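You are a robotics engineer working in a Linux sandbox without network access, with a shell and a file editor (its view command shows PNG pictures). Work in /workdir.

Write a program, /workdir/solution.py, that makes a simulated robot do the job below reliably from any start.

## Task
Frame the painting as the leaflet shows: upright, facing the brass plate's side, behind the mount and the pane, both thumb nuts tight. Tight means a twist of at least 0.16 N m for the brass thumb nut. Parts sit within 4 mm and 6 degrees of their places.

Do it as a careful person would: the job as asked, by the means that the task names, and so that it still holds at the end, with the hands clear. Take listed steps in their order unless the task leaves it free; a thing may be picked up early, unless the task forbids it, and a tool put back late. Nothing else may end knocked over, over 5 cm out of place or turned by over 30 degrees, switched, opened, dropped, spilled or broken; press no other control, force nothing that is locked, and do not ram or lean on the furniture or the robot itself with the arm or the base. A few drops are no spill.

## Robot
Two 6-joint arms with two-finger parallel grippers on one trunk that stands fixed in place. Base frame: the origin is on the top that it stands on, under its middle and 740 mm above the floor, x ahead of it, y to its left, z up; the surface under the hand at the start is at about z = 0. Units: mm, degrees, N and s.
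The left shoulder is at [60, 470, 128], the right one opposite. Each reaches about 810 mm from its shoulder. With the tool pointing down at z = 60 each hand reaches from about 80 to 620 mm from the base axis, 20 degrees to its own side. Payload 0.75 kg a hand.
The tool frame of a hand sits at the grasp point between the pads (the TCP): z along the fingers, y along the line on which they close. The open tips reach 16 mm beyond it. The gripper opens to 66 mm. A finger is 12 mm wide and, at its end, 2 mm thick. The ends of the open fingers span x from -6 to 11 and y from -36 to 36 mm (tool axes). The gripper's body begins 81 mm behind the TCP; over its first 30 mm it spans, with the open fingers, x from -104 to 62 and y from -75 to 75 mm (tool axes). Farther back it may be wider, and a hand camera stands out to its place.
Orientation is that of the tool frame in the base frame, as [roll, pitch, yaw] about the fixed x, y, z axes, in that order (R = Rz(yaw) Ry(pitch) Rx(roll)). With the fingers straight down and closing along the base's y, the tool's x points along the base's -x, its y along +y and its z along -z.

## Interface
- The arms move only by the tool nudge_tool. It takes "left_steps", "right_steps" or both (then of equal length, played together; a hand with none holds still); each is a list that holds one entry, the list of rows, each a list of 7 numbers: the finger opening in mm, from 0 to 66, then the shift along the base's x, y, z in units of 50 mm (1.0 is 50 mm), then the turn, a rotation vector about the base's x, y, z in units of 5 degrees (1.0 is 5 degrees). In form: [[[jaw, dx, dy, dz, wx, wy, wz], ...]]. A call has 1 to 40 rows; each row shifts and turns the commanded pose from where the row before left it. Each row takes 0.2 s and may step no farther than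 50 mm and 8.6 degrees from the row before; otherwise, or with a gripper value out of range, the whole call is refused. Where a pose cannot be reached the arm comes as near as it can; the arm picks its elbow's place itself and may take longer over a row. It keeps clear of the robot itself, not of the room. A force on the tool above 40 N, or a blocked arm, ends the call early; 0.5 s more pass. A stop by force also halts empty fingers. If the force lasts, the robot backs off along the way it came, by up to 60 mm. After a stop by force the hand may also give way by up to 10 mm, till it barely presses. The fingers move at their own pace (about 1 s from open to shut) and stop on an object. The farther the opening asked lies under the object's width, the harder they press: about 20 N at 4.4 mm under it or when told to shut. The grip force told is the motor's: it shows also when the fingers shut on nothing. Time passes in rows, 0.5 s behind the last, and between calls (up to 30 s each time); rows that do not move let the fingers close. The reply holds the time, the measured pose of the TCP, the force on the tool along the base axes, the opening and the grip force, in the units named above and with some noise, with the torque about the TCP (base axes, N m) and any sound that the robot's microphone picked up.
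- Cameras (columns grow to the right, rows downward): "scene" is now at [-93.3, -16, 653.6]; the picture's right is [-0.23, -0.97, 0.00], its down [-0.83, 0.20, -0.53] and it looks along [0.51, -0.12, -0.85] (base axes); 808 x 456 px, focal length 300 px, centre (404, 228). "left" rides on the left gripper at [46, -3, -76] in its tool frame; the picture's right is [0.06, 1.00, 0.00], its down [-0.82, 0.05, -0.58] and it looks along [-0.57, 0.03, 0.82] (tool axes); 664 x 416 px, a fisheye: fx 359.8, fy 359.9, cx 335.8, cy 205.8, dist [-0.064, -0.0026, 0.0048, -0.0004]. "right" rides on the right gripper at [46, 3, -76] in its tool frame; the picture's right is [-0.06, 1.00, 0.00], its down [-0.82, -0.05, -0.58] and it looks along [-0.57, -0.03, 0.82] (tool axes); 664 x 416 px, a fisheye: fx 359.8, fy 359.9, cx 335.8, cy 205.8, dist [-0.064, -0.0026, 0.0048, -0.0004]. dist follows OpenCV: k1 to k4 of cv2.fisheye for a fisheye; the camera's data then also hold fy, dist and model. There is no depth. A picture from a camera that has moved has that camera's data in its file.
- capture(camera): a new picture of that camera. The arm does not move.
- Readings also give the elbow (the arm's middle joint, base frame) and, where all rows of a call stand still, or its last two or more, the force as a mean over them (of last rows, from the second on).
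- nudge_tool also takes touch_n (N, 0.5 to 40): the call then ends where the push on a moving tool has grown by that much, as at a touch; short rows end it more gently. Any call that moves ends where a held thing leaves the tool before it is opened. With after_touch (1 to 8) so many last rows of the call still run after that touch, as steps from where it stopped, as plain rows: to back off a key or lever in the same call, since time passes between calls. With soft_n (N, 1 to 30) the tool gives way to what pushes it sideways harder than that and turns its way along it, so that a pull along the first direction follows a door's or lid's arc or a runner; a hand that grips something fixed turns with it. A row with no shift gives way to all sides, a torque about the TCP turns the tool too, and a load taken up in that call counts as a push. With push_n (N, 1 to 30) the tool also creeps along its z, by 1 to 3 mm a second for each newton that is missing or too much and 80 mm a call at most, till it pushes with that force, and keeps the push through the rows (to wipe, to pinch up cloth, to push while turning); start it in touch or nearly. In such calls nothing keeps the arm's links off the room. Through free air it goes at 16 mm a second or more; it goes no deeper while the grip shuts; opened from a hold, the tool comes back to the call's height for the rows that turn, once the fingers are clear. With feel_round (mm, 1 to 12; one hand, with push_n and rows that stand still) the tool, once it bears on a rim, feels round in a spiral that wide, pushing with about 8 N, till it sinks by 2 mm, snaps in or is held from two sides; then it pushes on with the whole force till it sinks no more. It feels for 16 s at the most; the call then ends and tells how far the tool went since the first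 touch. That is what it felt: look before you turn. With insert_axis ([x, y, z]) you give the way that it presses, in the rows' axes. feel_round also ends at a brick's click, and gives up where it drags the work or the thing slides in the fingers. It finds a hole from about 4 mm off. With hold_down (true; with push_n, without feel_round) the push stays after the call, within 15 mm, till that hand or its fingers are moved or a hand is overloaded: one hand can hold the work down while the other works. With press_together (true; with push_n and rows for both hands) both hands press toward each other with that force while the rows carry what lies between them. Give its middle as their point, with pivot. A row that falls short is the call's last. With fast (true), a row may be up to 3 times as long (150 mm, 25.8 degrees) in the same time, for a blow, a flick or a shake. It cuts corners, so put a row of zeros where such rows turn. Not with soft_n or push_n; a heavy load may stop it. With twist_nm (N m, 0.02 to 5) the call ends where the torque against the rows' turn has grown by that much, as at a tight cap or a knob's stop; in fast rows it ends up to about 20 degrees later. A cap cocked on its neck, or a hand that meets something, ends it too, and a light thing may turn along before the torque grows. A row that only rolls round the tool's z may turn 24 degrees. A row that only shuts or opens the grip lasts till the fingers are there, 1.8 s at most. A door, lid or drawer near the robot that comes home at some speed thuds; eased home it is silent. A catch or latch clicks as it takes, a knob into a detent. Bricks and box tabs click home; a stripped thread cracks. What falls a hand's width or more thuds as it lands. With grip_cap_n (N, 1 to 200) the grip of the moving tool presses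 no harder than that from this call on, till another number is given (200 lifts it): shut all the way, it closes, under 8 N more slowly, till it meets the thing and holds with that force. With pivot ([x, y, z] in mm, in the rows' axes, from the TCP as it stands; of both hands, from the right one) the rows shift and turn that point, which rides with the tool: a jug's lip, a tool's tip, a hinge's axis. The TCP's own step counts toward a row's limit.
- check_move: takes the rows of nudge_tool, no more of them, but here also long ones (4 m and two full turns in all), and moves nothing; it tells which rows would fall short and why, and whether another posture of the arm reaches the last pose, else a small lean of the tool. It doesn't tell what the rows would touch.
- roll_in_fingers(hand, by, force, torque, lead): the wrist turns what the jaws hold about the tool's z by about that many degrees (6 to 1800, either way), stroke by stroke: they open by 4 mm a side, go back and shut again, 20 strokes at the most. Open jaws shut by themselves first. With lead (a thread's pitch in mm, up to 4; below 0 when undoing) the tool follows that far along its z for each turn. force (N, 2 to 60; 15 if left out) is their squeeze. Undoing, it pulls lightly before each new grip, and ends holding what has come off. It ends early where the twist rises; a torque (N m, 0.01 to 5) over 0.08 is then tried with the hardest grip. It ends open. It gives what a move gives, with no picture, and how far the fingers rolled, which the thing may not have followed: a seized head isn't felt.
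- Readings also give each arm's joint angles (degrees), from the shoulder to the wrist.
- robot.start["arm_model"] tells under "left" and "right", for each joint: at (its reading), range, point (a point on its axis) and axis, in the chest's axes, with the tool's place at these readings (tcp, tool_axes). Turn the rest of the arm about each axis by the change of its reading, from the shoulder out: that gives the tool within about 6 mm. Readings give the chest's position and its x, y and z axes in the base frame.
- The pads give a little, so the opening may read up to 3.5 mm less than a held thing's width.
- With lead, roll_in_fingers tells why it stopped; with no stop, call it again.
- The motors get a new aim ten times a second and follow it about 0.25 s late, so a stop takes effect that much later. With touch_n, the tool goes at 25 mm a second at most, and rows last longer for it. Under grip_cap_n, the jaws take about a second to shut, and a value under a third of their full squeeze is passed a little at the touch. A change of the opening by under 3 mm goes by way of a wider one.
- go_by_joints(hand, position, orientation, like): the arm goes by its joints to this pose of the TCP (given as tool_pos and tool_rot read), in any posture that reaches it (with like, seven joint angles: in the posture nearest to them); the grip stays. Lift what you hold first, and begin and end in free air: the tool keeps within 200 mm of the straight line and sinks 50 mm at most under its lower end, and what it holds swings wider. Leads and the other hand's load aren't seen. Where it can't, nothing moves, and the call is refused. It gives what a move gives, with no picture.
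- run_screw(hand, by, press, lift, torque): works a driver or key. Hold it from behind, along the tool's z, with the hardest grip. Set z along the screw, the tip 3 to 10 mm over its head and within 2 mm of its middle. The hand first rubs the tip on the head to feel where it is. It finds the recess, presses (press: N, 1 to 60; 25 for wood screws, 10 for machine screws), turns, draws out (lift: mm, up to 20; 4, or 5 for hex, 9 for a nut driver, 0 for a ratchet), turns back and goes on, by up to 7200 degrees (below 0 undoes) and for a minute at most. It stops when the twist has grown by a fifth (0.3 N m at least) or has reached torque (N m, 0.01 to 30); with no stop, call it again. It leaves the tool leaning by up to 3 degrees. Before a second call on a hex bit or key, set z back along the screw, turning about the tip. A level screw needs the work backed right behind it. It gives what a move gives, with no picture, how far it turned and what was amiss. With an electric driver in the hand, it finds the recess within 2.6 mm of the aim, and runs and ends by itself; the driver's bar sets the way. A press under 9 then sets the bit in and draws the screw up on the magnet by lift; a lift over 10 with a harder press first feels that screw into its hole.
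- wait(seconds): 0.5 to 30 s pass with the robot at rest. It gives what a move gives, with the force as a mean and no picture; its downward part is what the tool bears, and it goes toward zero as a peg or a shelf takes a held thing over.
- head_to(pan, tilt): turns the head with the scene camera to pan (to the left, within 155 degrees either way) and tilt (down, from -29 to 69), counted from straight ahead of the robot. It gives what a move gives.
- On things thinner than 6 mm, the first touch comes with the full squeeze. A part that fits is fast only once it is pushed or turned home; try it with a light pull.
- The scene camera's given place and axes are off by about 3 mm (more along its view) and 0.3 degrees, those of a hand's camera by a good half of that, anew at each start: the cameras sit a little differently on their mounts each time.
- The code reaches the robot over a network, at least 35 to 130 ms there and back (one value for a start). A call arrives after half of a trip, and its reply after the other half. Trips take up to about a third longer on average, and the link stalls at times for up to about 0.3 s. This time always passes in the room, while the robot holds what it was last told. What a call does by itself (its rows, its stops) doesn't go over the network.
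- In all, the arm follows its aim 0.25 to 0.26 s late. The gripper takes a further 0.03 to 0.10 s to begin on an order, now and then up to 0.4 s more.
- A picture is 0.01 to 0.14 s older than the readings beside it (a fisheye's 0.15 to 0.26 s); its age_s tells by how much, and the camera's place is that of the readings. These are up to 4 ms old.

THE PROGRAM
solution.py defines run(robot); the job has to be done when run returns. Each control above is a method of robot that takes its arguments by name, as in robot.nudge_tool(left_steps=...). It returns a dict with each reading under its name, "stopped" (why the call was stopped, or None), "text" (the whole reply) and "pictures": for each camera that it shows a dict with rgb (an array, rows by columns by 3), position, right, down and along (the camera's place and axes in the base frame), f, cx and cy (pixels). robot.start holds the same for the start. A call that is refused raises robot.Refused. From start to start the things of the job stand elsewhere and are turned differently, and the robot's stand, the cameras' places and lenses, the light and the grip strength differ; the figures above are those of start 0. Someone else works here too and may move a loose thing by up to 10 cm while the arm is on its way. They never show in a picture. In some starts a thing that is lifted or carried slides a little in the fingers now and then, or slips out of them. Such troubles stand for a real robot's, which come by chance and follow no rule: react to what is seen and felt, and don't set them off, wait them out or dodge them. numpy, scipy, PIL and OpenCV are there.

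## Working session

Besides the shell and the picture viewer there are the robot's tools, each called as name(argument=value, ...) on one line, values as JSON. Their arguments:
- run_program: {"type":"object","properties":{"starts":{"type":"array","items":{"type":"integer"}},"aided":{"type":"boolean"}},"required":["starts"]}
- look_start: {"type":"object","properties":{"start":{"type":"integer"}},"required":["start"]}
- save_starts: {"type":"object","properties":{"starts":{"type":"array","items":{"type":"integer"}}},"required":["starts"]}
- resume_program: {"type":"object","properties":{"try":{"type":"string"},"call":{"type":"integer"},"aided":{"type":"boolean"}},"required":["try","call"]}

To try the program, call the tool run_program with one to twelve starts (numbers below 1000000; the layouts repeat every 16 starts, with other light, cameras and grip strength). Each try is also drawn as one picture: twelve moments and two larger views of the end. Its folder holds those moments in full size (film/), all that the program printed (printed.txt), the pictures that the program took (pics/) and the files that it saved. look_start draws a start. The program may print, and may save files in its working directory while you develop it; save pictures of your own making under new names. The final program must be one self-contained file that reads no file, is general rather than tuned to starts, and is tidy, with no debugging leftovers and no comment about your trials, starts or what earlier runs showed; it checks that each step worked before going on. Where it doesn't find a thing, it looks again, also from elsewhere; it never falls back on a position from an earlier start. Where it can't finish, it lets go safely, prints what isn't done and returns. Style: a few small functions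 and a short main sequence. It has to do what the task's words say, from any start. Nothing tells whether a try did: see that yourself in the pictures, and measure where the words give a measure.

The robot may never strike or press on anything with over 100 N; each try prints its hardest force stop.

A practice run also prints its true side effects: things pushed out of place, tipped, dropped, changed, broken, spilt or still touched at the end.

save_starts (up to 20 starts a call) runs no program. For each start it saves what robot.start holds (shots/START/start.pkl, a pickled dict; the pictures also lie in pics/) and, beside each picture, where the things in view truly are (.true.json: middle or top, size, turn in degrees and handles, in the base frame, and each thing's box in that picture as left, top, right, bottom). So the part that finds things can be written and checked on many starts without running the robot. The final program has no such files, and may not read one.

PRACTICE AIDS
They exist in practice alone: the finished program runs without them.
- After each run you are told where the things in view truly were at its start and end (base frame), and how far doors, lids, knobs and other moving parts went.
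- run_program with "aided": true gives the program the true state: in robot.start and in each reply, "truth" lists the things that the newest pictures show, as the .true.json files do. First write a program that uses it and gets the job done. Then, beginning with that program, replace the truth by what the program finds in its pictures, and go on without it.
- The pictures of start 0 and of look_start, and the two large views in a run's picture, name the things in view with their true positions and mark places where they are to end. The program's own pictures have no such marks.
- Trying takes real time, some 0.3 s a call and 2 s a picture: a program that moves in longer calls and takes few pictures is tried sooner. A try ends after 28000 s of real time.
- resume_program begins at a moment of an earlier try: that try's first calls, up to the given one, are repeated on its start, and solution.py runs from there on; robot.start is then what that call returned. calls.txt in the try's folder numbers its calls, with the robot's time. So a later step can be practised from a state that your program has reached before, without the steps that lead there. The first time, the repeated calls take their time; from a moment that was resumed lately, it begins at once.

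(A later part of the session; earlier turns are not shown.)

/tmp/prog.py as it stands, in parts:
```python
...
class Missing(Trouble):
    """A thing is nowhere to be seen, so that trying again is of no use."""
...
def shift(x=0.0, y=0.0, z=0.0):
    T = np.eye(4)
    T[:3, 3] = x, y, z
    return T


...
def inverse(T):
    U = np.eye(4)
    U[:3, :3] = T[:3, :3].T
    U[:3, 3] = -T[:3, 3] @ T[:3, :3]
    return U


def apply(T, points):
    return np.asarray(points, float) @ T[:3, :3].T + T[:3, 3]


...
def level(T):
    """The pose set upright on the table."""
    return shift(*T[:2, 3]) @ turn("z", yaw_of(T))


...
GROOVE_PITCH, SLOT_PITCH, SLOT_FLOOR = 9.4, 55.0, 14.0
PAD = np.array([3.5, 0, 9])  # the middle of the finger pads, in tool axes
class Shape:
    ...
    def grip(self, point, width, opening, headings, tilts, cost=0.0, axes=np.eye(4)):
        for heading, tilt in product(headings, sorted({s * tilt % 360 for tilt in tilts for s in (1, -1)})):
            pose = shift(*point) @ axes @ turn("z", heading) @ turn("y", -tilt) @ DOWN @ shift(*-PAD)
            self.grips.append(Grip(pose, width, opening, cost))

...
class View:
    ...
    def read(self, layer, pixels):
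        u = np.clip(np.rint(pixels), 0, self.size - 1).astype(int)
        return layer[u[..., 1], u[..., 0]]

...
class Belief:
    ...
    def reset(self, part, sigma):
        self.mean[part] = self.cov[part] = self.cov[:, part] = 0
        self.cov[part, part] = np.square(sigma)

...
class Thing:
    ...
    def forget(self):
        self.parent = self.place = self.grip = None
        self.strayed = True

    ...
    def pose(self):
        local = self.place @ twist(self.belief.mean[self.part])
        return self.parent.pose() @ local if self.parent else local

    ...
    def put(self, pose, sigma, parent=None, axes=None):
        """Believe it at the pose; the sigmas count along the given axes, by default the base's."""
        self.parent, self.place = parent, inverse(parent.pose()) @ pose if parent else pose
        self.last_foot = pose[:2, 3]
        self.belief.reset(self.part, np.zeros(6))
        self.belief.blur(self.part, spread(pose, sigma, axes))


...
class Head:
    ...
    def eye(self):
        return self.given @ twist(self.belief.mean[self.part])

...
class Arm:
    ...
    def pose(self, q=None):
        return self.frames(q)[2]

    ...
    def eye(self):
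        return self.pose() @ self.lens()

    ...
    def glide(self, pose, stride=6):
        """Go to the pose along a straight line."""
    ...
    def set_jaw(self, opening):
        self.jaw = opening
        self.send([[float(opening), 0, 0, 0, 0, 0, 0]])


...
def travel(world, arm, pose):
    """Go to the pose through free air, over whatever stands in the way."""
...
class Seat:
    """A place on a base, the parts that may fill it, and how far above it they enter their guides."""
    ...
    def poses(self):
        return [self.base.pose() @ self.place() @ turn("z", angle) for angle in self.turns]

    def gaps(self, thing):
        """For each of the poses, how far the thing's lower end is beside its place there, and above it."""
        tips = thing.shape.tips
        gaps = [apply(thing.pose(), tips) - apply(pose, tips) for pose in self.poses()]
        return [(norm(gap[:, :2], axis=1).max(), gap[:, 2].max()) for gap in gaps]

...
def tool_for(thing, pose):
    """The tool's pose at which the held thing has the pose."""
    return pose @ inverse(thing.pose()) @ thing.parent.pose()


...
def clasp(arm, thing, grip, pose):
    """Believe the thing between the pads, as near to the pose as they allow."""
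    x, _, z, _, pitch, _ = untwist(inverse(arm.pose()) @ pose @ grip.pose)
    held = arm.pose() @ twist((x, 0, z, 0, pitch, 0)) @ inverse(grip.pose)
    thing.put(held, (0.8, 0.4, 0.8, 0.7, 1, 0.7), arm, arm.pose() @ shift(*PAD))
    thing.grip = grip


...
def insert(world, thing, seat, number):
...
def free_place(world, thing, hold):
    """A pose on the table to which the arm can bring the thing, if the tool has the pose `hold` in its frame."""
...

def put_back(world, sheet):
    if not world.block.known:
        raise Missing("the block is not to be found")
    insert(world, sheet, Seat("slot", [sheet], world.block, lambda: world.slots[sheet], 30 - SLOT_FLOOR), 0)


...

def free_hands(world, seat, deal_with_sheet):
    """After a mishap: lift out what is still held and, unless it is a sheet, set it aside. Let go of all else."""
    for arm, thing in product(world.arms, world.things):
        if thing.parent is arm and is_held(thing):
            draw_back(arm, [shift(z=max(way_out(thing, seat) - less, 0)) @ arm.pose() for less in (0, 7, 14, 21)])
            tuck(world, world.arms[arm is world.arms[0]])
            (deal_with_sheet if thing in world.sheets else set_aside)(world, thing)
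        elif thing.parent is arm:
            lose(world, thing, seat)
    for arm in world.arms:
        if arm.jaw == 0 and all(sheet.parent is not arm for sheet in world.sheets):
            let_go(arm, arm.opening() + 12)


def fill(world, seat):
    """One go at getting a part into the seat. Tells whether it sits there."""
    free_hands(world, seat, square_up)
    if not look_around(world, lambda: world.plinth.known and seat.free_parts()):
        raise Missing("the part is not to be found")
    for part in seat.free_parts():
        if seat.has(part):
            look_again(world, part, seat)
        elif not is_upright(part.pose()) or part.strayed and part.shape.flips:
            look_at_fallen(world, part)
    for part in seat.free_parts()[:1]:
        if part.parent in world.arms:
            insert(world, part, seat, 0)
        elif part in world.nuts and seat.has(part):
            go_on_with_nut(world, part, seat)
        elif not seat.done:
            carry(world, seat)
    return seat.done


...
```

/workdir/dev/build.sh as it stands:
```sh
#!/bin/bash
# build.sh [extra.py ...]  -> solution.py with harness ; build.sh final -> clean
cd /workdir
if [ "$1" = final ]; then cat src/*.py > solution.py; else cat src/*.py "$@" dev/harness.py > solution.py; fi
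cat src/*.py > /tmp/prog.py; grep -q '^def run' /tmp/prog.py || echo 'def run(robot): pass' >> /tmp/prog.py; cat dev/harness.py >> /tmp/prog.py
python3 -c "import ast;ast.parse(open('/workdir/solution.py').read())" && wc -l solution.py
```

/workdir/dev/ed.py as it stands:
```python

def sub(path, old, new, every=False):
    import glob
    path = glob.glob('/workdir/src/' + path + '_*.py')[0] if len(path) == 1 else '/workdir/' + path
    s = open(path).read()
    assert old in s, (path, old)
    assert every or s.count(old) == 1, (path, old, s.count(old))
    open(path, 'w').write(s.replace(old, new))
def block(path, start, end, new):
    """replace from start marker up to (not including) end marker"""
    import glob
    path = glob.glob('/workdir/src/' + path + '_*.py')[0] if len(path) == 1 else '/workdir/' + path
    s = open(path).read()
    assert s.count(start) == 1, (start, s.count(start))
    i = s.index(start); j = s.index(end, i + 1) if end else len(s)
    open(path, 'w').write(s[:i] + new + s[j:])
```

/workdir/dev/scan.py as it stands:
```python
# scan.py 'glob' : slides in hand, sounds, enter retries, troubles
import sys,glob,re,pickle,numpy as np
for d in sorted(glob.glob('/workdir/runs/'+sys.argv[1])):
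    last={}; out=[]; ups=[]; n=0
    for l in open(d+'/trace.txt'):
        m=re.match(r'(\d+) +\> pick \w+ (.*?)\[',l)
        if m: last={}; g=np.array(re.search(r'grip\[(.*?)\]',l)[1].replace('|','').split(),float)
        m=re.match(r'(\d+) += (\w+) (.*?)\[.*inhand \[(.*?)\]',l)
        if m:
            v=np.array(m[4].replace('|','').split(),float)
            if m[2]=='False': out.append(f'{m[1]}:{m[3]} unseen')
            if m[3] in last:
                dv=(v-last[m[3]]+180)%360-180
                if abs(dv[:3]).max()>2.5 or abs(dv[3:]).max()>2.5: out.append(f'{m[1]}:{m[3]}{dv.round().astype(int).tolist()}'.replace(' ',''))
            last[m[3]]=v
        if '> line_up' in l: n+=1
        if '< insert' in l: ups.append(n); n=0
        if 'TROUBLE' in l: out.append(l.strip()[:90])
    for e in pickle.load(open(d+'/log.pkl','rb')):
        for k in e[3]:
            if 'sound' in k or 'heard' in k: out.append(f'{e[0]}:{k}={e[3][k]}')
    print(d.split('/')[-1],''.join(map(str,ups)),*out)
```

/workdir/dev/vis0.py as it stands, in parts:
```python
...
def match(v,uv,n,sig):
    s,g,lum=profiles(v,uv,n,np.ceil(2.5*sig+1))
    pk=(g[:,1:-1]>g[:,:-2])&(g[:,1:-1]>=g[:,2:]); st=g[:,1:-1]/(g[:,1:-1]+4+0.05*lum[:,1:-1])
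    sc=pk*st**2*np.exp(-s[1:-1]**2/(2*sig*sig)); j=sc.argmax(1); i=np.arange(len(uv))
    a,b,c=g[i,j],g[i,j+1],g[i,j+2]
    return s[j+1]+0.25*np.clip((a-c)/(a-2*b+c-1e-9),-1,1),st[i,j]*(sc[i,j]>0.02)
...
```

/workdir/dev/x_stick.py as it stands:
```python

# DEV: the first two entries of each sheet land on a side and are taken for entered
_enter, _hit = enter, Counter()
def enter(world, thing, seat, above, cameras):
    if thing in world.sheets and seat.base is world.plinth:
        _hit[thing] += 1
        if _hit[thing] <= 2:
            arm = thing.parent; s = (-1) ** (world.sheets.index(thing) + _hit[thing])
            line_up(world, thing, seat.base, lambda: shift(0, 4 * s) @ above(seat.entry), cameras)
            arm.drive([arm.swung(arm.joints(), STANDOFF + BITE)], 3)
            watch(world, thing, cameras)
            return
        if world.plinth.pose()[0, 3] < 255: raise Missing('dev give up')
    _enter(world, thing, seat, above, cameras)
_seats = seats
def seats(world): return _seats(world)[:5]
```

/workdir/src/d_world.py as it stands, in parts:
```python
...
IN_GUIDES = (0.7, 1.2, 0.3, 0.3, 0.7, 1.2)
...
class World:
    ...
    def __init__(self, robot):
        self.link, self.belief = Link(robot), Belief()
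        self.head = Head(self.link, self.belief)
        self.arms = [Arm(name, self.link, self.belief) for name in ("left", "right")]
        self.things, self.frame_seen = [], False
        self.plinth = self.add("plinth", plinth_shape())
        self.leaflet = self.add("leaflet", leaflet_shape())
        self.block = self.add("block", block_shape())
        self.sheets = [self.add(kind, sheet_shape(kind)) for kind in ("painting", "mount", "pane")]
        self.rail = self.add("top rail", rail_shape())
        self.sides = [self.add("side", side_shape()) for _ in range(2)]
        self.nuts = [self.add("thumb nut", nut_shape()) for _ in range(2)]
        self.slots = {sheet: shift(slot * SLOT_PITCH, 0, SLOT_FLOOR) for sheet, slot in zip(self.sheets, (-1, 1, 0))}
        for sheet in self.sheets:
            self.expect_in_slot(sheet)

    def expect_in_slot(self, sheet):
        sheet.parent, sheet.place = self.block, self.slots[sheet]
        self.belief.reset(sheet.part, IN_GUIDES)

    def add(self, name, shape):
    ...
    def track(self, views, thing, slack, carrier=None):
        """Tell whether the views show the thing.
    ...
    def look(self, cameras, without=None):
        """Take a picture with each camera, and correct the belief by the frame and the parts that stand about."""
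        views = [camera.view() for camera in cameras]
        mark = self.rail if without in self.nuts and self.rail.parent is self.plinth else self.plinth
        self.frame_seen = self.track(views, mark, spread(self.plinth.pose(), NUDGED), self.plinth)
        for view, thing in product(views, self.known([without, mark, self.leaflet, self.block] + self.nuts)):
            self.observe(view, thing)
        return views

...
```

run_program(starts=[250,251,244,239,253], aided=true)

```text
start 250: the program ran to its end; ended at 836 s after 417 calls; force stops 0; side effects: none; picture: runs/033_start250/film.png
truly, at the start (base frame, mm): grooved frame side middle [377.0, -119.0, 52.0], turned 112.0 degrees; grooved frame side middle [171.0, -140.0, 52.0], turned -90.0 degrees; wheat field painting middle [251.0, 420.0, 65.0], turned -125.0 degrees; cream window mount middle [341.0, 357.0, 65.0], turned -125.0 degrees; clear pane middle [296.0, 388.0, 65.0], turned -125.0 degrees; frame top rail middle [461.0, 37.0, 11.0], turned 85.0 degrees; brass thumb nut middle [371.0, -299.0, 11.0], turned -121.0 degrees; brass thumb nut middle [401.0, -222.0, 11.0], turned -29.0 degrees; slotted block middle [296.0, 388.0, 15.0], turned -125.0 degrees; slate plinth middle [330.0, 100.0, 83.0], turned -90.0 degrees; leaflet middle [611.0, -242.0, 133.0], turned -89.0 degrees
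truly, at the end (base frame, mm): grooved frame side middle [330.0, 183.0, 88.0], turned 90.0 degrees; grooved frame side middle [330.0, 18.0, 88.0], turned -90.0 degrees; wheat field painting middle [339.0, 101.0, 87.0], turned -90.0 degrees; cream window mount middle [330.0, 101.0, 87.0], turned -90.0 degrees; clear pane middle [320.0, 102.0, 87.0], turned -90.0 degrees; frame top rail middle [461.0, 37.0, 11.0], turned 85.0 degrees; brass thumb nut middle [371.0, -299.0, 11.0], turned -121.0 degrees; brass thumb nut middle [401.0, -222.0, 11.0], turned -29.0 degrees; slotted block middle [296.0, 388.0, 15.0], turned -125.0 degrees
painting: the painting sticks in its guides
painting: the painting sticks in its guides
mount: the mount sticks in its guides
mount: the mount sticks in its guides
pane: the pane sticks in its guides
pane: the pane sticks in its guides
The painting is framed.
calls 417 cpu 102 troubles 6

start 251: the program ran to its end; ended at 827 s after 388 calls; force stops 0; side effects: none; picture: runs/033_start251/film.png
truly, at the start (base frame, mm): grooved frame side middle [340.0, -267.0, 52.0], turned 174.0 degrees; grooved frame side middle [295.0, -266.0, 52.0], turned 6.0 degrees; wheat field painting middle [312.0, 203.0, 65.0], turned -65.0 degrees; cream window mount middle [411.0, 251.0, 65.0], turned -65.0 degrees; clear pane middle [361.0, 227.0, 65.0], turned -65.0 degrees; frame top rail middle [109.0, -150.0, 11.0], turned -50.0 degrees; brass thumb nut middle [339.0, -359.0, 11.0], turned -83.0 degrees; brass thumb nut middle [201.0, -388.0, 11.0], turned 103.0 degrees; slate plinth middle [330.0, -50.0, 83.0], turned -90.0 degrees; slotted block middle [361.0, 227.0, 15.0], turned -65.0 degrees; leaflet middle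 [572.0, -319.0, 133.0], turned -81.0 degrees
truly, at the end (base frame, mm): grooved frame side middle [330.0, 33.0, 88.0], turned 92.0 degrees; grooved frame side middle [330.0, -132.0, 88.0], turned -92.0 degrees; wheat field painting middle [340.0, -50.0, 87.0], turned -90.0 degrees; cream window mount middle [331.0, -50.0, 87.0], turned -90.0 degrees; clear pane middle [321.0, -50.0, 87.0], turned -90.0 degrees; frame top rail middle [109.0, -150.0, 11.0], turned -50.0 degrees; brass thumb nut middle [339.0, -359.0, 11.0], turned -83.0 degrees; brass thumb nut middle [201.0, -388.0, 11.0], turned 103.0 degrees; slotted block middle [362.0, 227.0, 15.0], turned -65.0 degrees; leaflet middle [572.0, -319.0, 133.0], turned -81.0 degrees
left side: the side is not where it was
painting: the painting sticks in its guides
painting: the painting sticks in its guides
mount: the mount sticks in its guides
mount: the mount sticks in its guides
pane: the pane sticks in its guides
pane: the pane sticks in its guides
The painting is framed.
calls 388 cpu 98 troubles 7

start 244: the program ran to its end; ended at 856 s after 392 calls; force stops 0; side effects: none; picture: runs/033_start244/film.png
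truly, at the start (base frame, mm): grooved frame side middle [334.0, -135.0, 52.0], turned 27.0 degrees; grooved frame side middle [294.0, -72.0, 52.0], turned 1.0 degrees; wheat field painting middle [412.0, 351.0, 65.0], turned -97.0 degrees; cream window mount middle [521.0, 337.0, 65.0], turned -97.0 degrees; clear pane middle [466.0, 344.0, 65.0], turned -97.0 degrees; frame top rail middle [388.0, -320.0, 11.0], turned -57.0 degrees; brass thumb nut middle [387.0, -130.0, 11.0], turned -38.0 degrees; brass thumb nut middle [212.0, -339.0, 11.0], turned 173.0 degrees; slate plinth middle [330.0, 100.0, 83.0], turned -90.0 degrees; slotted block middle [466.0, 344.0, 15.0], turned -97.0 degrees; leaflet middle [589.0, -239.0, 133.0], turned -89.0 degrees
truly, at the end (base frame, mm): grooved frame side middle [330.0, 183.0, 88.0], turned 91.0 degrees; grooved frame side middle [330.0, 18.0, 88.0], turned -92.0 degrees; wheat field painting middle [339.0, 101.0, 87.0], turned -90.0 degrees; cream window mount middle [330.0, 101.0, 87.0], turned -90.0 degrees; clear pane middle [321.0, 101.0, 87.0], turned -90.0 degrees; frame top rail middle [388.0, -320.0, 11.0], turned -57.0 degrees; brass thumb nut middle [387.0, -130.0, 11.0], turned -38.0 degrees; brass thumb nut middle [212.0, -339.0, 11.0], turned 173.0 degrees; slotted block middle [466.0, 344.0, 15.0], turned -97.0 degrees
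painting: the painting sticks in its guides
painting: the painting sticks in its guides
mount: the mount sticks in its guides
mount: the mount sticks in its guides
pane: the pane sticks in its guides
pane: the pane sticks in its guides
The painting is framed.
calls 392 cpu 96 troubles 6

start 239: the program ran to its end; ended at 756 s after 383 calls; force stops 0; side effects: none; picture: runs/033_start239/film.png
truly, at the start (base frame, mm): grooved frame side middle [233.0, -210.0, 52.0], turned 99.0 degrees; grooved frame side middle [155.0, -297.0, 52.0], turned 8.0 degrees; wheat field painting middle [98.0, 265.0, 65.0], turned -83.0 degrees; cream window mount middle [207.0, 278.0, 65.0], turned -83.0 degrees; clear pane middle [153.0, 271.0, 65.0], turned -83.0 degrees; frame top rail middle [339.0, -258.0, 11.0], turned -103.0 degrees; brass thumb nut middle [192.0, -373.0, 11.0], turned -59.0 degrees; brass thumb nut middle [293.0, -501.0, 11.0], turned -4.0 degrees; slate plinth middle [280.0, 0.0, 83.0], turned -90.0 degrees; slotted block middle [153.0, 271.0, 15.0], turned -83.0 degrees; leaflet middle [547.0, -361.0, 133.0], turned -93.0 degrees
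truly, at the end (base frame, mm): grooved frame side middle [280.0, 83.0, 88.0], turned 91.0 degrees; grooved frame side middle [280.0, -82.0, 88.0], turned -90.0 degrees; wheat field painting middle [289.0, 2.0, 87.0], turned -90.0 degrees; cream window mount middle [285.0, 370.0, 2.0], turned -27.0 degrees; clear pane middle [153.0, 271.0, 65.0], turned -83.0 degrees; frame top rail middle [339.0, -258.0, 11.0], turned -103.0 degrees; brass thumb nut middle [192.0, -373.0, 11.0], turned -59.0 degrees; brass thumb nut middle [293.0, -501.0, 11.0], turned -4.0 degrees; slotted block middle [153.0, 271.0, 15.0], turned -83.0 degrees; leaflet middle [547.0, -361.0, 133.0], turned -93.0 degrees
painting: the painting sticks in its guides
painting: the painting sticks in its guides
mount: the mount sticks in its guides
mount: the mount sticks in its guides
mount: the left arm was stopped in row 12 (left hand): the held thing left the tool; the commanded pose is now the measured one
mount: the fingers do not hold the mount
mount: the fingers do not hold the mount
mount: the fingers do not hold the mount
mount: the fingers do not hold the mount
mount: the fingers do not hold the mount
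mount: the fingers do not hold the mount
mount: the fingers do not hold the mount
mount: the fingers do not hold the mount
mount: the fingers do not hold the mount
Not done: mount, pane.
calls 383 cpu 88 troubles 14

start 253: the program ran to its end; ended at 474 s after 263 calls; force stops 0; side effects: none; picture: runs/033_start253/film.png
truly, at the start (base frame, mm): grooved frame side middle [143.0, -132.0, 52.0], turned -167.0 degrees; grooved frame side middle [159.0, -237.0, 52.0], turned 113.0 degrees; wheat field painting middle [312.0, 360.0, 65.0], turned -119.0 degrees; cream window mount middle [408.0, 306.0, 65.0], turned -119.0 degrees; clear pane middle [360.0, 333.0, 65.0], turned -119.0 degrees; frame top rail middle [301.0, -187.0, 11.0], turned -78.0 degrees; brass thumb nut middle [285.0, -359.0, 11.0], turned -91.0 degrees; brass thumb nut middle [250.0, -503.0, 11.0], turned 119.0 degrees; slate plinth middle [230.0, 50.0, 83.0], turned -90.0 degrees; slotted block middle [360.0, 333.0, 15.0], turned -119.0 degrees; leaflet middle [510.0, -326.0, 133.0], turned -91.0 degrees
truly, at the end (base frame, mm): grooved frame side middle [230.0, 133.0, 88.0], turned 90.0 degrees; grooved frame side middle [230.0, -32.0, 88.0], turned -90.0 degrees; wheat field painting middle [308.0, 352.0, 65.0], turned -119.0 degrees; cream window mount middle [408.0, 306.0, 65.0], turned -119.0 degrees; clear pane middle [360.0, 333.0, 65.0], turned -119.0 degrees; frame top rail middle [301.0, -187.0, 11.0], turned -78.0 degrees; brass thumb nut middle [285.0, -359.0, 11.0], turned -91.0 degrees; brass thumb nut middle [250.0, -503.0, 11.0], turned 119.0 degrees; slotted block middle [360.0, 333.0, 15.0], turned -119.0 degrees; leaflet middle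 [510.0, -326.0, 133.0], turned -91.0 degrees
painting: the painting sticks in its guides
painting: the painting sticks in its guides
painting: dev give up
Not done: painting, mount, pane.
calls 263 cpu 64 troubles 3
```

```bash
cd /workdir && f=runs/033_start239/trace.txt; n=$(grep -n "TROUBLE the left arm was" $f | head -1 | cut -d: -f1); sed -n "$((n-60)),$((n+40))p" $f | grep -v "fits \|plinth0\|^[0-9]* <\|leaflet\|thumb nut\|top rail\|capture" | sed -E 's/mount4\[[^]]*\]//' | cut -c1-230 | head -50; grep -h "left the tool" runs/*/trace.txt | grep -c TROUBLE; python3 dev/scan.py '030_*' 2>&1 | tail -30 | cut -c1-160
```

```text
230    = True  mid [277.7   1.5 219.6] TRUE [279.0, 3.0, 219.0] -90 1 inhand [19.4 -0.5 104.7 | -169.9 -0.3 90.0] Q r.77 l.75 r.77 l.75
231   move l 6 t 483.10 [278.1 -2.7 255.8 | 179.6 10.8 89.9] lag [ 0.08  2.58  0.02 -0.16  0.39  0.17] w 1.80 Tz 0.01 
232   move l 3 t 484.30 [278.0 -2.6 256.0 | 179.6 10.8 89.9] lag [ 0.08  2.55  0.02 -0.15  0.42  0.17] w 1.80 Tz 0.04 
233   move l 3 t 485.40 [277.9 -2.6 256.2 | 179.6 10.9 89.9] lag [ 0.08  2.44  0.18 -0.2   0.28  0.16] w 1.80 Tz 0.03 
234   move l 5 t 487.00 [278.2 -4.3 250.3 | 179.5 10.5 89.9] lag [-0.05  0.43  0.7   0.07 -0.29  0.2 ] w 1.80 Tz 0.02 
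235   move l 3 t 488.20 [278.5 -5.0 252.8 | 179.4 10.7 89.9] lag [-0.25  0.64  0.62  0.26 -0.11  0.16] w 1.80 Tz -0.03 
236   move l 4 t 489.60 [277.6 -3.8 254.2 | 179.6 10.5 90.0] lag [-0.24  2.91 -0.25  0.16  0.27 -0.04] w 1.80 Tz 0.05 
237   move l 3 t 490.70 [278.1 -3.4 256.6 | 179.6 11.0 90.2] lag [-0.09  2.54 -0.04 -0.06  0.22 -0.25] w 1.80 Tz 0.01 
239    = True  mid [278.2  -3.5 201. ] TRUE [279.0, -2.0, 200.0] -90 1 inhand [19.5 -0.4 104.6 | -169.9 -0.3 89.9] Q r.80 l.80 r.80 l.78
240   move l 15 t 495.40 [280.0 -5.0 246.6 | 179.9 10.4 89.9] lag [ 0.06 -0.69  0.8  -0.09 -0.49  0.28] w 1.80 Tz 0.03 
242    = True  mid [279.8  -4.7 191.1] TRUE [281.0, -3.0, 190.0] -90 0 inhand [19.3 -0.3 104.6 | -170.0 -0.2 90.0] Q r.76 l.75 r.76 l.61
242 > lower   mount  (right)
243   move l 6 t 498.30 [278.2 -0.2 243.9 | 179.5 11.2 90.0] lag [-0.11  1.7  -0.32 -0.25  0.24 -0.1 ] w 1.80 Tz -0.04 
244    = True  mid [278.4  -2.1 188.5] TRUE [280.0, 0.0, 188.0] -90 3 inhand [16.7 -0.4 105.1 | -171.3 -0.2 89.9] Q r.59 r.72
244 TROUBLE the mount sticks in its guides
244 > fill  mount
244 > free_hands  mount 
245   move l 6 t 500.60 [278.7 -0.7 268.0 | 179.6 11.2 89.7] lag [-0.07  0.52  0.62 -0.04 -0.02  0.39] w 1.80 Tz 0.03 
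246   move r 25 t 506.40 [257.5 -487.8 304.2 | -179.9 -0.1 175.3] lag [ 0.02 -0.16 -0.05 -0.14  0.57 -0.29] w 66.10 Tz 0.01 
246 > square_up  
247   move l 20 t 511.40 [408.8 258.2 146.4 | 180.0 9.8 89.9] lag [-0.44  1.99  0.12  0.28  0.1  -0.38] w 1.80 Tz -0.03 
248   move l 20 t 515.90 [416.3 259.0 110.9 | 178.2 10.6 89.9] lag [ 0.11 -0.81 -1.21  0.42  0.51 -0.32] w 2.20 Tz 0.00 
249   move l 10 t 518.50 [410.8 259.1 141.2 | 179.6 10.1 89.6] lag [ 0.04  2.03  0.95 -0.01 -0.5   0.38] w 1.80 Tz 0.02 
250   move l 22 t 523.60 [259.3 487.1 301.9 | -179.7 0.0 -175.3] lag [ 0.1   0.76  0.34 -0.38 -0.33  0.57] w 1.80 Tz 0.03 
251 head_to {'pan': 0, 'tilt': 55} None 
252    = True block2[151.2 272.0 -0.1 | 0.1 0.0 7.0] mid [151.2 272.   14.9] TRUE [153.0, 271.0, 15.0] -83 0 Q h.88 h.88
252    confirm True block 
252 > insert   mount 0
253   move l 31 t 528.20 [351.5 385.1 340.8 | -178.4 2.6 156.9] lag [ 47.59 -42.28  45.5    2.88   3.78 -18.46] w 0.00 Tz 0.03 stopped in row 12 (left hand): the held thing left the tool; the commanded pose is now the measured one
253 TROUBLE the left arm was stopped in row 12 (left hand): the held thing left the tool; the commanded pose is now the measured one
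253 > fill  mount
253 > free_hands  mount 
253 > lose   mount
254   move l 3 t 529.50 [350.3 386.4 340.2 | -178.4 2.4 157.0] lag [0.17 0.56 0.82 0.02 0.06 0.08] w 12.10 Tz -0.05 
255   move l 8 t 531.70 [345.4 390.8 383.2 | -178.7 2.9 157.3] lag [ 0.02 -0.97  1.78  0.37 -0.5   0.03] w 12.10 Tz 0.02 
256 go_by_joints {'hand': 'left', 'position': [350.04711182745575, 385.6642590103726, 386.80411637928955], 'orientation': [178.29377569636364, 4.448193051739656, 157.16046671593332], 'like': [17.0, -6.9, 0.0, 67.0, -1.8, 115.7, -6
257   move l 14 t 535.90 [259.6 488.6 303.4 | 180.0 -0.2 -175.3] lag [ 0.2   1.04 -0.16 -0.06  0.33  0.67] w 12.10 Tz 0.00 
258 head_to {'pan': 0, 'tilt': 55} None 
259    = True block2[151.2 272.0 -0.1 | 0.1 0.0 7.0] mid [151.2 272.   14.9] TRUE [153.0, 271.0, 15.0] -83 0 Q h.88 h.88
259    confirm True block 
259 > choose  mount
259 > pick  left  grip[0.0 5.0 100.3 | -180.0 -10.0 -90.0] 35
260   move l 21 t 543.10 [204.6 293.3 168.1 | -179.9 -9.8 -83.0] lag [0.13 0.9  0.08 0.25 0.14 0.06] w 66.10 Tz 0.05 
262    = True block2[151.2 272.0 -0.1 | 0.1 0.0 7.0] mid [151.2 271.9  14.9] TRUE [153.0, 271.0, 15.0] -83 0 Q l.70 h.88 l.71 h.88 h.89 l.70
262    = True  mid [206.4 278.6  64.9] TRUE [285.0, 370.0, 2.0] -27 90 Q l.41 h.27 l.42 h.26 h.37 l.42
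263   move l 5 t 545.70 [205.1 288.5 148.4 | -179.9 -9.9 -83.2] lag [-0.25 -0.02 -0.03  0.38  0.1  -0.45] w 23.60 Tz -0.04 
15
030_start238 21121113 84 TROUBLE the side is not where it was 107:side8[-3,-1,-2,0,0,0] 111:side8[3,0,2,0,0,0] 489:thumbnut10[2,0,0,-10,-17,-2]
030_start239 11112111 214:pane5[1,0,5,0,0,0] 236:pane5[4,0,-1,2,0,0] 494:thumbnut10[-2,0,-1,0,0,30] 498:thumbnut10[0,0,3,0,0,0]
030_start240 11113111 205:pane5 unseen 208:pane5[-9,0,-2,6,0,0] 217:pane5[-6,0,-1,4,0,0] 482:thumbnut9[0,0,-1,0,0,-180]
030_start241 12113111 317:thumbnut10[0,0,1,0,0,-180] 503:thumbnut9[-1,0,3,0,0,-180]
030_start242 11111111 71 TROUBLE the side is not where it was 223:pane5[-2,-1,3,-1,0,0] 453:thumbnut10[-1,0,-1,0,0,-180]
030_start243 11121111 123:painting3[-4,-1,0,-1,0,0] 168:mount4[4,0,-1,3,0,0] 265 TROUBLE the thumb nut is not where it was 286 TROUBLE the right hand does not g
030_start244 11111111 32 TROUBLE the side is not where it was 112:side7[22,1,-2,0,10,-180] 336:thumbnut10[0,0,-3,0,0,60] 538:thumbnut9[-1,0,1,0,0,-180]
030_start245 11111111 82:side8[1,0,3,0,-1,0] 122:painting3[-1,0,7,0,0,0] 194:pane5[0,0,4,0,0,0] 278:thumbnut9[0,0,-1,0,0,-180] 455:thumbnut10[0,0,0,0,0,-180]
030_start246 11112111 231:pane5[-3,0,-1,-2,0,0] 479:thumbnut9[-1,0,-3,0,0,60]
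030_start247 11111111 209:pane5[1,0,6,1,0,0] 246 TROUBLE the top rail is not where it was 332:thumbnut9[1,0,0,0,0,-180] 523:thumbnut10[-1,0,-1,0,0,-180] 527:thu
030_start248 12121111 139:painting3[-4,1,0,-2,0,0] 462:thumbnut10[2,0,2,0,-20,30]
030_start249 11112121 475:thumbnut9[2,0,-2,-10,-17,-2]
```

```bash
cd /workdir && python3 - <<'E'
import glob,re
for f in sorted(glob.glob('runs/*/trace.txt')):
    L=open(f).read().split('\n'); pick=None; prev=None
    for l in L:
        m=re.match(r'(\d+) > pick  (\w+) ([a-z ]+)',l)
        if m: pick=(m[2],m[3]); shut=None
        m=re.match(r'(\d+)   move (\w) (\d+) t ([\d.]+) \[([^|]*)\|.* w ([\d.]+) Tz \S+ ?(.*)',l)
        if m:
            if 'left the tool' in m[7]: print(f.split('/')[1],pick,'call',m[1],'rows',m[3],m[7][11:18],'t',m[4],'from',prev.get(m[2]),'at',m[5],'w',m[6], 'thud' in l)
            prev=prev or {}; prev[m[2]]=m[5]+'w'+m[6]
E
grep -l "left the tool" runs/026*/printed.txt runs/031*/printed.txt runs/015*/printed.txt | xargs grep -h "left the tool" | cut -c1-90
```

```text
014_start13 ('right', 'side') call 43 rows 33 row 9 ( t 102.30 from 153.0 -236.9 126.3 w33.30 at 154.8 -227.6 250.4  w 0.00 False
014_start19 ('right', 'thumb nut') call 321 rows 36 row 30  t 625.20 from 193.8 -395.3 53.4 w22.60 at 133.2 56.5 183.0  w 0.00 True
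014_start33 ('right', 'side') call 39 rows 9 row 9 ( t 102.50 from 283.5 -164.3 91.3 w33.60 at 283.8 -163.3 126.5  w 0.00 False
017_start30 ('right', 'thumb nut') call 423 rows 37 row 9 ( t 897.20 from 163.2 -62.9 49.4 w22.90 at 161.8 -61.6 195.9  w 0.00 False
019_start30 ('right', 'thumb nut') call 315 rows 17 row 12  t 640.00 from 150.4 -361.9 58.8 w22.90 at 286.0 -279.6 62.6  w 0.00 False
019_start30 ('right', 'thumb nut') call 458 rows 9 row 9 ( t 991.70 from 168.1 -139.8 18.6 w22.60 at 167.5 -139.1 52.8  w 0.00 False
019_start30 ('right', 'thumb nut') call 547 rows 8 row 8 ( t 1219.60 from 168.4 -59.7 18.9 w22.90 at 168.5 -62.2 49.9  w 0.00 False
027_start225 ('left', 'top rail') call 282 rows 20 row 9 ( t 518.70 from 177.3 78.8 55.1 w43.50 at 179.3 78.1 230.8  w 0.00 True
033_start239 ('left', 'mount') call 253 rows 31 row 12  t 528.20 from 259.3 487.1 301.9 w1.80 at 351.5 385.1 340.8  w 0.00 True
right side: the right arm was stopped in row 9 (right hand): the held thing left the tool;
right thumb nut: the right arm was stopped in row 8 (right hand): the held thing left the 
right side: the right arm was stopped in row 5 (right hand): the held thing left the tool;
```

```bash
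cd /workdir/dev && python3 - <<'E'
from ed import *
sub('d', '''            self.expect_in_slot(sheet)

    def expect_in_slot(self, sheet):
        sheet.parent, sheet.place = self.block, self.slots[sheet]
        self.belief.reset(sheet.part, IN_GUIDES)
''', '''            sheet.parent, sheet.place = self.block, self.slots[sheet]
            self.belief.reset(sheet.part, IN_GUIDES)
''')
sub('d', "self.frame_seen = self.track(", "self.frame_seen = mark.known and self.track(")
sub('f', '''        tips = thing.shape.tips
        gaps = [apply''', '''        if not self.base.known:
            return [(np.inf, np.inf)]
        tips = thing.shape.tips
        gaps = [apply''')
block('f', 'def put_back(', 'def free_hands(', '''def slot_of(world, sheet):
    return Seat("slot", [sheet], world.block, lambda: world.slots[sheet], 30 - SLOT_FLOOR)


def put_back(world, sheet):
    if not world.block.known:
        raise Missing("the block is not to be found")
    insert(world, sheet, slot_of(world, sheet), 0)


def grip_sheet_afresh(world, sheet):
    """Press a held sheet's lower edge flat on the table, and take it again as it stands between the fingers."""
    arm, pads = sheet.parent, apply(tool_for(sheet, np.eye(4)), PAD)
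    hold = shift(*pads - apply(sheet.grip.pose, PAD)) @ sheet.grip.pose
    tool = free_place(world, sheet, hold) @ hold
    travel(world, arm, shift(z=40) @ tool)
    arm.glide(shift(z=-6) @ tool, 3)
    standing = level(arm.pose() @ inverse(hold) @ shift(z=pads[2]))
    arm.set_jaw(8)
    arm.glide(standing @ sheet.grip.pose)
    arm.set_jaw(0)
    clasp(arm, sheet, sheet.grip, standing)
    arm.glide(shift(z=35) @ arm.pose())


def lose(world, thing, seat):
    """The thing has left the fingers: expect it in the guides below it, if there are any."""
    for guides in (seat, slot_of(world, thing)) if thing in world.sheets else (seat,):
        gaps = guides.gaps(thing)
        if min(gaps)[0] < (15 if thing in world.sheets else 5):
            return thing.put(guides.poses()[gaps.index(min(gaps))], IN_GUIDES, guides.base)
    thing.forget()


''')
sub('f', "free_hands(world, seat, square_up)", "free_hands(world, seat, grip_sheet_afresh)")
sub('dev/harness.py', "square_up", "grip_sheet_afresh")
E
cd .. && dev/build.sh dev/x_stick.py && awk 'length>120' src/*.py
```

```text
2047 solution.py
```

run_program(starts=[239,245,242,247], aided=true)

```text
start 239: the program ran to its end; ended at 794 s after 399 calls; force stops 0; side effects: none; picture: runs/034_start239/film.png
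truly, at the start (base frame, mm): grooved frame side middle [233.0, -210.0, 52.0], turned 99.0 degrees; grooved frame side middle [155.0, -297.0, 52.0], turned 8.0 degrees; wheat field painting middle [98.0, 265.0, 65.0], turned -83.0 degrees; cream window mount middle [207.0, 278.0, 65.0], turned -83.0 degrees; clear pane middle [153.0, 271.0, 65.0], turned -83.0 degrees; frame top rail middle [339.0, -258.0, 11.0], turned -103.0 degrees; brass thumb nut middle [192.0, -373.0, 11.0], turned -59.0 degrees; brass thumb nut middle [293.0, -501.0, 11.0], turned -4.0 degrees; slate plinth middle [280.0, 0.0, 83.0], turned -90.0 degrees; slotted block middle [153.0, 271.0, 15.0], turned -83.0 degrees; leaflet middle [547.0, -361.0, 133.0], turned -93.0 degrees
truly, at the end (base frame, mm): grooved frame side middle [280.0, 83.0, 88.0], turned 91.0 degrees; grooved frame side middle [280.0, -83.0, 88.0], turned -90.0 degrees; wheat field painting middle [289.0, 2.0, 87.0], turned -90.0 degrees; cream window mount middle [280.0, 1.0, 87.0], turned -90.0 degrees; clear pane middle [271.0, 0.0, 87.0], turned -90.0 degrees; frame top rail middle [339.0, -258.0, 11.0], turned -103.0 degrees; brass thumb nut middle [192.0, -373.0, 11.0], turned -59.0 degrees; brass thumb nut middle [293.0, -501.0, 11.0], turned -4.0 degrees; slotted block middle [153.0, 271.0, 15.0], turned -83.0 degrees; leaflet middle [547.0, -361.0, 133.0], turned -93.0 degrees
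painting: the painting sticks in its guides
painting: the painting sticks in its guides
mount: the mount sticks in its guides
mount: the mount sticks in its guides
pane: the pane sticks in its guides
pane: the pane sticks in its guides
The painting is framed.
calls 399 cpu 83 troubles 6

start 245: the program ran to its end; ended at 814 s after 401 calls; force stops 0; side effects: none; picture: runs/034_start245/film.png
truly, at the start (base frame, mm): grooved frame side middle [196.0, -71.0, 52.0], turned -19.0 degrees; grooved frame side middle [118.0, -69.0, 52.0], turned 17.0 degrees; wheat field painting middle [209.0, 314.0, 65.0], turned -83.0 degrees; cream window mount middle [318.0, 326.0, 65.0], turned -83.0 degrees; clear pane middle [264.0, 320.0, 65.0], turned -83.0 degrees; frame top rail middle [394.0, -237.0, 11.0], turned 90.0 degrees; brass thumb nut middle [335.0, -177.0, 11.0], turned 82.0 degrees; brass thumb nut middle [331.0, -315.0, 11.0], turned 78.0 degrees; slate plinth middle [330.0, 100.0, 83.0], turned -90.0 degrees; slotted block middle [264.0, 320.0, 15.0], turned -83.0 degrees; leaflet middle [584.0, -268.0, 133.0], turned -78.0 degrees
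truly, at the end (base frame, mm): grooved frame side middle [330.0, 17.0, 88.0], turned -89.0 degrees; grooved frame side middle [330.0, 183.0, 88.0], turned 91.0 degrees; wheat field painting middle [340.0, 100.0, 87.0], turned -90.0 degrees; cream window mount middle [330.0, 101.0, 87.0], turned -90.0 degrees; clear pane middle [321.0, 99.0, 87.0], turned -90.0 degrees; frame top rail middle [394.0, -237.0, 11.0], turned 90.0 degrees; brass thumb nut middle [335.0, -177.0, 11.0], turned 82.0 degrees; brass thumb nut middle [331.0, -315.0, 11.0], turned 78.0 degrees; slotted block middle [264.0, 320.0, 15.0], turned -83.0 degrees; leaflet middle [584.0, -268.0, 133.0], turned -78.0 degrees
painting: the painting sticks in its guides
painting: the painting sticks in its guides
mount: the mount sticks in its guides
mount: the mount sticks in its guides
pane: the pane sticks in its guides
pane: the pane sticks in its guides
The painting is framed.
calls 401 cpu 83 troubles 6

start 242: the program ran to its end; ended at 1055 s after 555 calls; force stops 0; side effects: none; picture: runs/034_start242/film.png
truly, at the start (base frame, mm): grooved frame side middle [284.0, -225.0, 52.0], turned 1.0 degrees; grooved frame side middle [300.0, -342.0, 52.0], turned 12.0 degrees; wheat field painting middle [230.0, 229.0, 65.0], turned -53.0 degrees; cream window mount middle [318.0, 295.0, 65.0], turned -53.0 degrees; clear pane middle [274.0, 262.0, 65.0], turned -53.0 degrees; frame top rail middle [390.0, -292.0, 11.0], turned -76.0 degrees; brass thumb nut middle [182.0, -265.0, 11.0], turned -16.0 degrees; brass thumb nut middle [234.0, -396.0, 11.0], turned -86.0 degrees; slate plinth middle [330.0, -50.0, 83.0], turned -90.0 degrees; slotted block middle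 [274.0, 262.0, 15.0], turned -53.0 degrees; leaflet middle [603.0, -388.0, 133.0], turned -95.0 degrees
truly, at the end (base frame, mm): grooved frame side middle [330.0, 33.0, 88.0], turned 91.0 degrees; grooved frame side middle [330.0, -132.0, 88.0], turned -90.0 degrees; wheat field painting middle [340.0, -50.0, 87.0], turned -90.0 degrees; cream window mount middle [331.0, -50.0, 87.0], turned -90.0 degrees; clear pane middle [320.0, -49.0, 87.0], turned -90.0 degrees; frame top rail middle [390.0, -292.0, 11.0], turned -76.0 degrees; brass thumb nut middle [182.0, -265.0, 11.0], turned -16.0 degrees; brass thumb nut middle [234.0, -396.0, 11.0], turned -86.0 degrees; slotted block middle [274.0, 262.0, 15.0], turned -53.0 degrees; leaflet middle [603.0, -388.0, 133.0], turned -95.0 degrees
left side: the side is not where it was
painting: the painting sticks in its guides
painting: the painting sticks in its guides
mount: the mount sticks in its guides
mount: the mount sticks in its guides
pane: the pane sticks in its guides
pane: the pane sticks in its guides
pane: the pane does not enter
The painting is framed.
calls 555 cpu 115 troubles 8

start 247: the program ran to its end; ended at 771 s after 371 calls; force stops 0; side effects: none; picture: runs/034_start247/film.png
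truly, at the start (base frame, mm): grooved frame side middle [163.0, 14.0, 52.0], turned 157.0 degrees; grooved frame side middle [223.0, -68.0, 52.0], turned 23.0 degrees; wheat field painting middle [321.0, 421.0, 65.0], turned -101.0 degrees; cream window mount middle [428.0, 400.0, 65.0], turned -101.0 degrees; clear pane middle [375.0, 410.0, 65.0], turned -101.0 degrees; frame top rail middle [345.0, -182.0, 11.0], turned 91.0 degrees; brass thumb nut middle [242.0, -122.0, 11.0], turned 2.0 degrees; brass thumb nut middle [350.0, -417.0, 11.0], turned 135.0 degrees; slotted block middle [375.0, 410.0, 15.0], turned -101.0 degrees; leaflet middle [522.0, -128.0, 133.0], turned -87.0 degrees; slate plinth middle [330.0, 100.0, 83.0], turned -90.0 degrees
truly, at the end (base frame, mm): grooved frame side middle [330.0, 18.0, 88.0], turned -89.0 degrees; grooved frame side middle [330.0, 183.0, 88.0], turned 90.0 degrees; wheat field painting middle [340.0, 101.0, 87.0], turned -90.0 degrees; cream window mount middle [330.0, 101.0, 87.0], turned -90.0 degrees; clear pane middle [357.0, 182.0, 73.0], turned -75.0 degrees; frame top rail middle [345.0, -182.0, 11.0], turned 91.0 degrees; brass thumb nut middle [242.0, -122.0, 11.0], turned 2.0 degrees; brass thumb nut middle [350.0, -417.0, 11.0], turned 135.0 degrees; slotted block middle [375.0, 410.0, 15.0], turned -101.0 degrees
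painting: the painting sticks in its guides
painting: the painting sticks in its guides
mount: the mount sticks in its guides
mount: the mount sticks in its guides
pane: the pane sticks in its guides
pane: the left arm was stopped in row 20 (left hand): the held thing left the tool; the commanded pose is now the measured one
pane: the part is not to be found
Not done: pane.
calls 371 cpu 74 troubles 7
```

```bash
cd /workdir && f=runs/034_start247/trace.txt; n=$(grep -n "TROUBLE the left arm was" $f | head -1 | cut -d: -f1); m=$(grep -n "> pick  left pane" $f | head -1 | cut -d: -f1); sed -n "$m,$((n+2))p" $f | grep -v "fits \|plinth0\|^[0-9]* <\|leaflet\|thumb nut\|top rail\|capture\|block\|move l 3 \|move r" | sed -E 's/pane5\[[^]]*\]//' | cut -c1-200 | tail -32; for s in 239 245 242 247; do grep -A45 "< grip_sheet" runs/034_start$s/trace.txt | grep inhand | sed -E 's/.*= (\w+) ([a-z]+).*inhand/\1 \2/' | cut -c1-70; done | awk 'NR%1==0' | head -30
```

```text
300    = True  mid [371.1 414.8  65.2] TRUE [375.0, 410.0, 65.0] -101 0 Q l.49 h.66 l.57 h.64 h.66 l.58
301   move l 5 t 623.30 [370.3 411.6 151.1 | 179.9 0.1 79.0] lag [-0.01  0.06 -0.26 -0.02  0.59  0.01] w 23.80 Tz 0.00 
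303    = True  mid [371.  414.7  65.2] TRUE [375.0, 410.0, 65.0] -101 0 Q l.45 h.60 l.50 h.60 h.61 l.49
304   move l 8 t 626.50 [370.6 411.1 118.1 | -179.9 0.1 79.1] lag [ 0.21  0.25 -0.47 -0.27  0.81  0.24] w 23.80 Tz 0.02 
307   move l 9 t 631.50 [372.6 410.7 149.3 | 180.0 -0.0 79.0] lag [ 0.09  2.04  0.68 -0.07 -0.31  0.11] w 2.00 Tz -0.02 
309    = True  mid [373.2 413.8  98.7] TRUE [377.0, 410.0, 98.0] -101 0 inhand [3.1 -0.3 101.6 | 179.9 -0.3 89.9] Q h.73 l.52 h.74 l.52
309 > insert   pane 0
310   move l 26 t 638.30 [318.4 98.7 263.0 | -179.9 -0.2 90.3] lag [ 0.23  2.75 -0.24 -0.02  0.34  0.08] w 2.00 Tz 0.04 
313    = True  mid [317.8 101.6 212.9] TRUE [320.0, 100.0, 213.0] -90 0 inhand [3.2 -0.1 101.7 | -179.7 -0.2 90.0] Q r.69 l.56 r.69 l.57
314   move l 5 t 648.00 [316.9 96.7 249.1 | 179.8 1.0 90.2] lag [ 0.23  2.83 -0.41 -0.12  0.51  0.2 ] w 2.00 Tz 0.02 
316    = True  mid [317.6  98.7 198.2] TRUE [320.0, 97.0, 198.0] -90 1 inhand [3.2 0.1 101.8 | -179.6 -0.1 90.0] Q r.53 l.53 r.56 l.51
317   move l 15 t 652.60 [318.1 95.2 238.1 | -179.5 0.0 90.3] lag [ 0.27 -0.6   0.16 -0.16  0.1   0.14] w 2.00 Tz 0.02 
319    = True  mid [317.9  95.8 187.9] TRUE [320.0, 94.0, 187.0] -90 3 inhand [-1.3 -0.2 101.3 | 177.7 -0.2 90.1] Q r.35 l.47 r.59 l.50
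319 > lower   pane  (right)
320   move l 4 t 655.00 [319.6 100.6 229.6 | -180.0 -2.0 90.4] lag [ 0.5   0.24 -0.28 -0.26  0.29  0.42] w 2.00 Tz 0.09 
321    = True  mid [319.5  98.1 179.9] TRUE [322.0, 96.0, 180.0] -90 9 inhand [-13.4 -0.3 99.8 | 169.7 -0.3 90.3] Q r.17 r.51
321 TROUBLE the pane sticks in its guides
321 > fill  pane
321 > free_hands  pane 
322   move l 7 t 657.50 [318.2 99.0 262.0 | -180.0 -2.0 89.9] lag [ 0.21  0.36  0.85 -0.06 -0.2   0.15] w 2.00 Tz -0.01 
323 > grip_sheet_afresh  
324   move l 18 t 669.30 [132.3 177.4 140.3 | -179.9 -0.3 120.0] lag [ 0.42  1.76  0.03 -0.11  0.21  0.51] w 2.00 Tz 0.01 
325   move l 18 t 673.50 [133.0 174.8 101.7 | -179.6 0.8 120.1] lag [ 0.42 -0.52 -0.57 -0.29  0.48  0.42] w 2.00 Tz 0.06 
327   move l 4 t 676.30 [133.2 173.6 100.1 | -179.6 0.4 119.8] lag [ 0.45  0.03  1.13 -0.37 -0.81  0.4 ] w 7.80 Tz 0.06 
329   move l 8 t 679.90 [133.6 172.9 133.9 | -179.8 0.3 119.9] lag [ 0.07  1.75  0.97 -0.27 -0.38  0.17] w 2.00 Tz -0.03 
330   move l 27 t 686.00 [260.6 487.8 301.0 | -179.8 -0.1 -174.8] lag [ 0.17  1.03  0.33 -0.09 -0.49 -0.13] w 2.00 Tz -0.02 
331 head_to {'pan': 0, 'tilt': 55} None 
332 > insert   pane 0
333   move l 27 t 692.30 [358.4 175.8 321.4 | -179.3 -0.6 107.3] lag [10.79 -0.48 -7.35 -0.21 11.39 -6.5 ] w 0.00 Tz 0.08 stopped in row 20 (left hand): the held thing left the tool; the commanded pos
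333 TROUBLE the left arm was stopped in row 20 (left hand): the held thing left the tool; the commanded pose is now the measured one
333 > fill  pane
333 > free_hands  pane 
True painting [21.6 -0.4 104.9 | -169.7 -0.2 90.0] Q r.74 l.77 r.81 l.
True painting [21.7 -0.5 105.4 | -169.6 -0.3 89.9] Q r.79 l.79 r.80 l.
True painting [22.4 -0.2 105.4 | -169.2 -0.2 90.1] Q r.75 l.72 r.79 l.
True painting [20.6 -0.4 101.1 | -169.8 -0.2 89.9] Q r.77 l.76 r.83 l.
True painting [20.5 -0.5 101.5 | -169.9 -0.2 89.9] Q r.83 l.74 r.84 l.
True mount [19.7 -0.4 99.4 | -170.0 -0.2 89.9] Q r.75 l.77 r.75 l.77
True mount [19.5 -0.2 99.3 | -170.0 -0.1 90.0] Q r.76 l.77 r.78 l.78
True mount [19.8 -0.3 99.2 | -169.8 -0.2 89.9] Q r.73 l.70 r.73 l.68
True mount [20.9 -0.5 106.7 | -170.2 -0.3 90.0] Q r.46 l.53 r.73 l.70
True mount [20.6 -0.3 106.4 | -170.3 -0.2 90.0] Q r.73 l.69 r.75 l.73
True pane [18.0 -0.7 109.0 | -171.8 -0.4 89.7] Q r.20 l.41 r.51 l.49
True pane [18.4 -0.7 109.2 | -171.6 -0.4 89.8] Q r.57 l.53 r.57 l.58
True pane [19.0 -0.7 109.3 | -171.3 -0.4 89.7] Q r.55 l.52 r.57 l.58
True pane [20.6 -0.6 101.1 | -169.3 -0.3 89.8] Q r.59 l.52 r.61 l.52
True pane [20.6 -0.7 101.2 | -169.2 -0.4 89.8] Q r.57 l.53 r.58 l.54
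True pane [24.2 -0.8 100.5 | -166.8 -0.5 89.8] Q r.39 l.45 r.56 l.53
True painting [5.2 -0.1 102.8 | -179.8 -0.0 89.9] Q r.79 l.55 r.80 l.5
True painting [5.1 -0.0 103.0 | -179.8 0.0 89.9] Q r.78 l.55 r.81 l.56
True painting [5.0 -0.0 99.9 | -179.8 0.1 89.9] Q r.76 l.51 r.78 l.47
True painting [5.3 0.0 99.7 | -179.6 0.1 89.9] Q r.82 l.60 r.83 l.64
True painting [5.1 -0.0 99.9 | -179.7 0.1 89.9] Q r.80 l.55 r.81 l.56
True mount [2.7 -0.3 107.7 | 179.9 0.2 -90.0] Q r.63 l.69 r.77 l.72
True mount [3.0 -0.2 107.4 | 179.9 0.2 -90.0] Q r.71 l.71 r.73 l.74
True mount [4.5 -0.0 107.9 | 179.0 0.1 -89.8] Q r.67 l.63 r.72 l.70
True mount [3.1 -0.1 101.5 | 179.9 0.1 -90.0] Q r.74 l.75 r.75 l.75
True mount [3.2 -0.1 106.7 | 179.7 0.1 -90.0] Q r.39 l.61 r.68 l.76
True pane [3.8 0.1 109.5 | -179.8 -0.1 -90.1] Q r.44 l.29 r.65 l.49
True pane [3.8 0.2 109.6 | -179.9 -0.1 -90.2] Q r.57 l.48 r.59 l.48
True pane [-1.0 0.0 108.6 | -176.7 -0.0 -90.2] Q r.42 l.42 r.62 l.40
True pane [-11.1 0.0 107.0 | -170.7 0.0 -90.1] Q r.21 r.64
```

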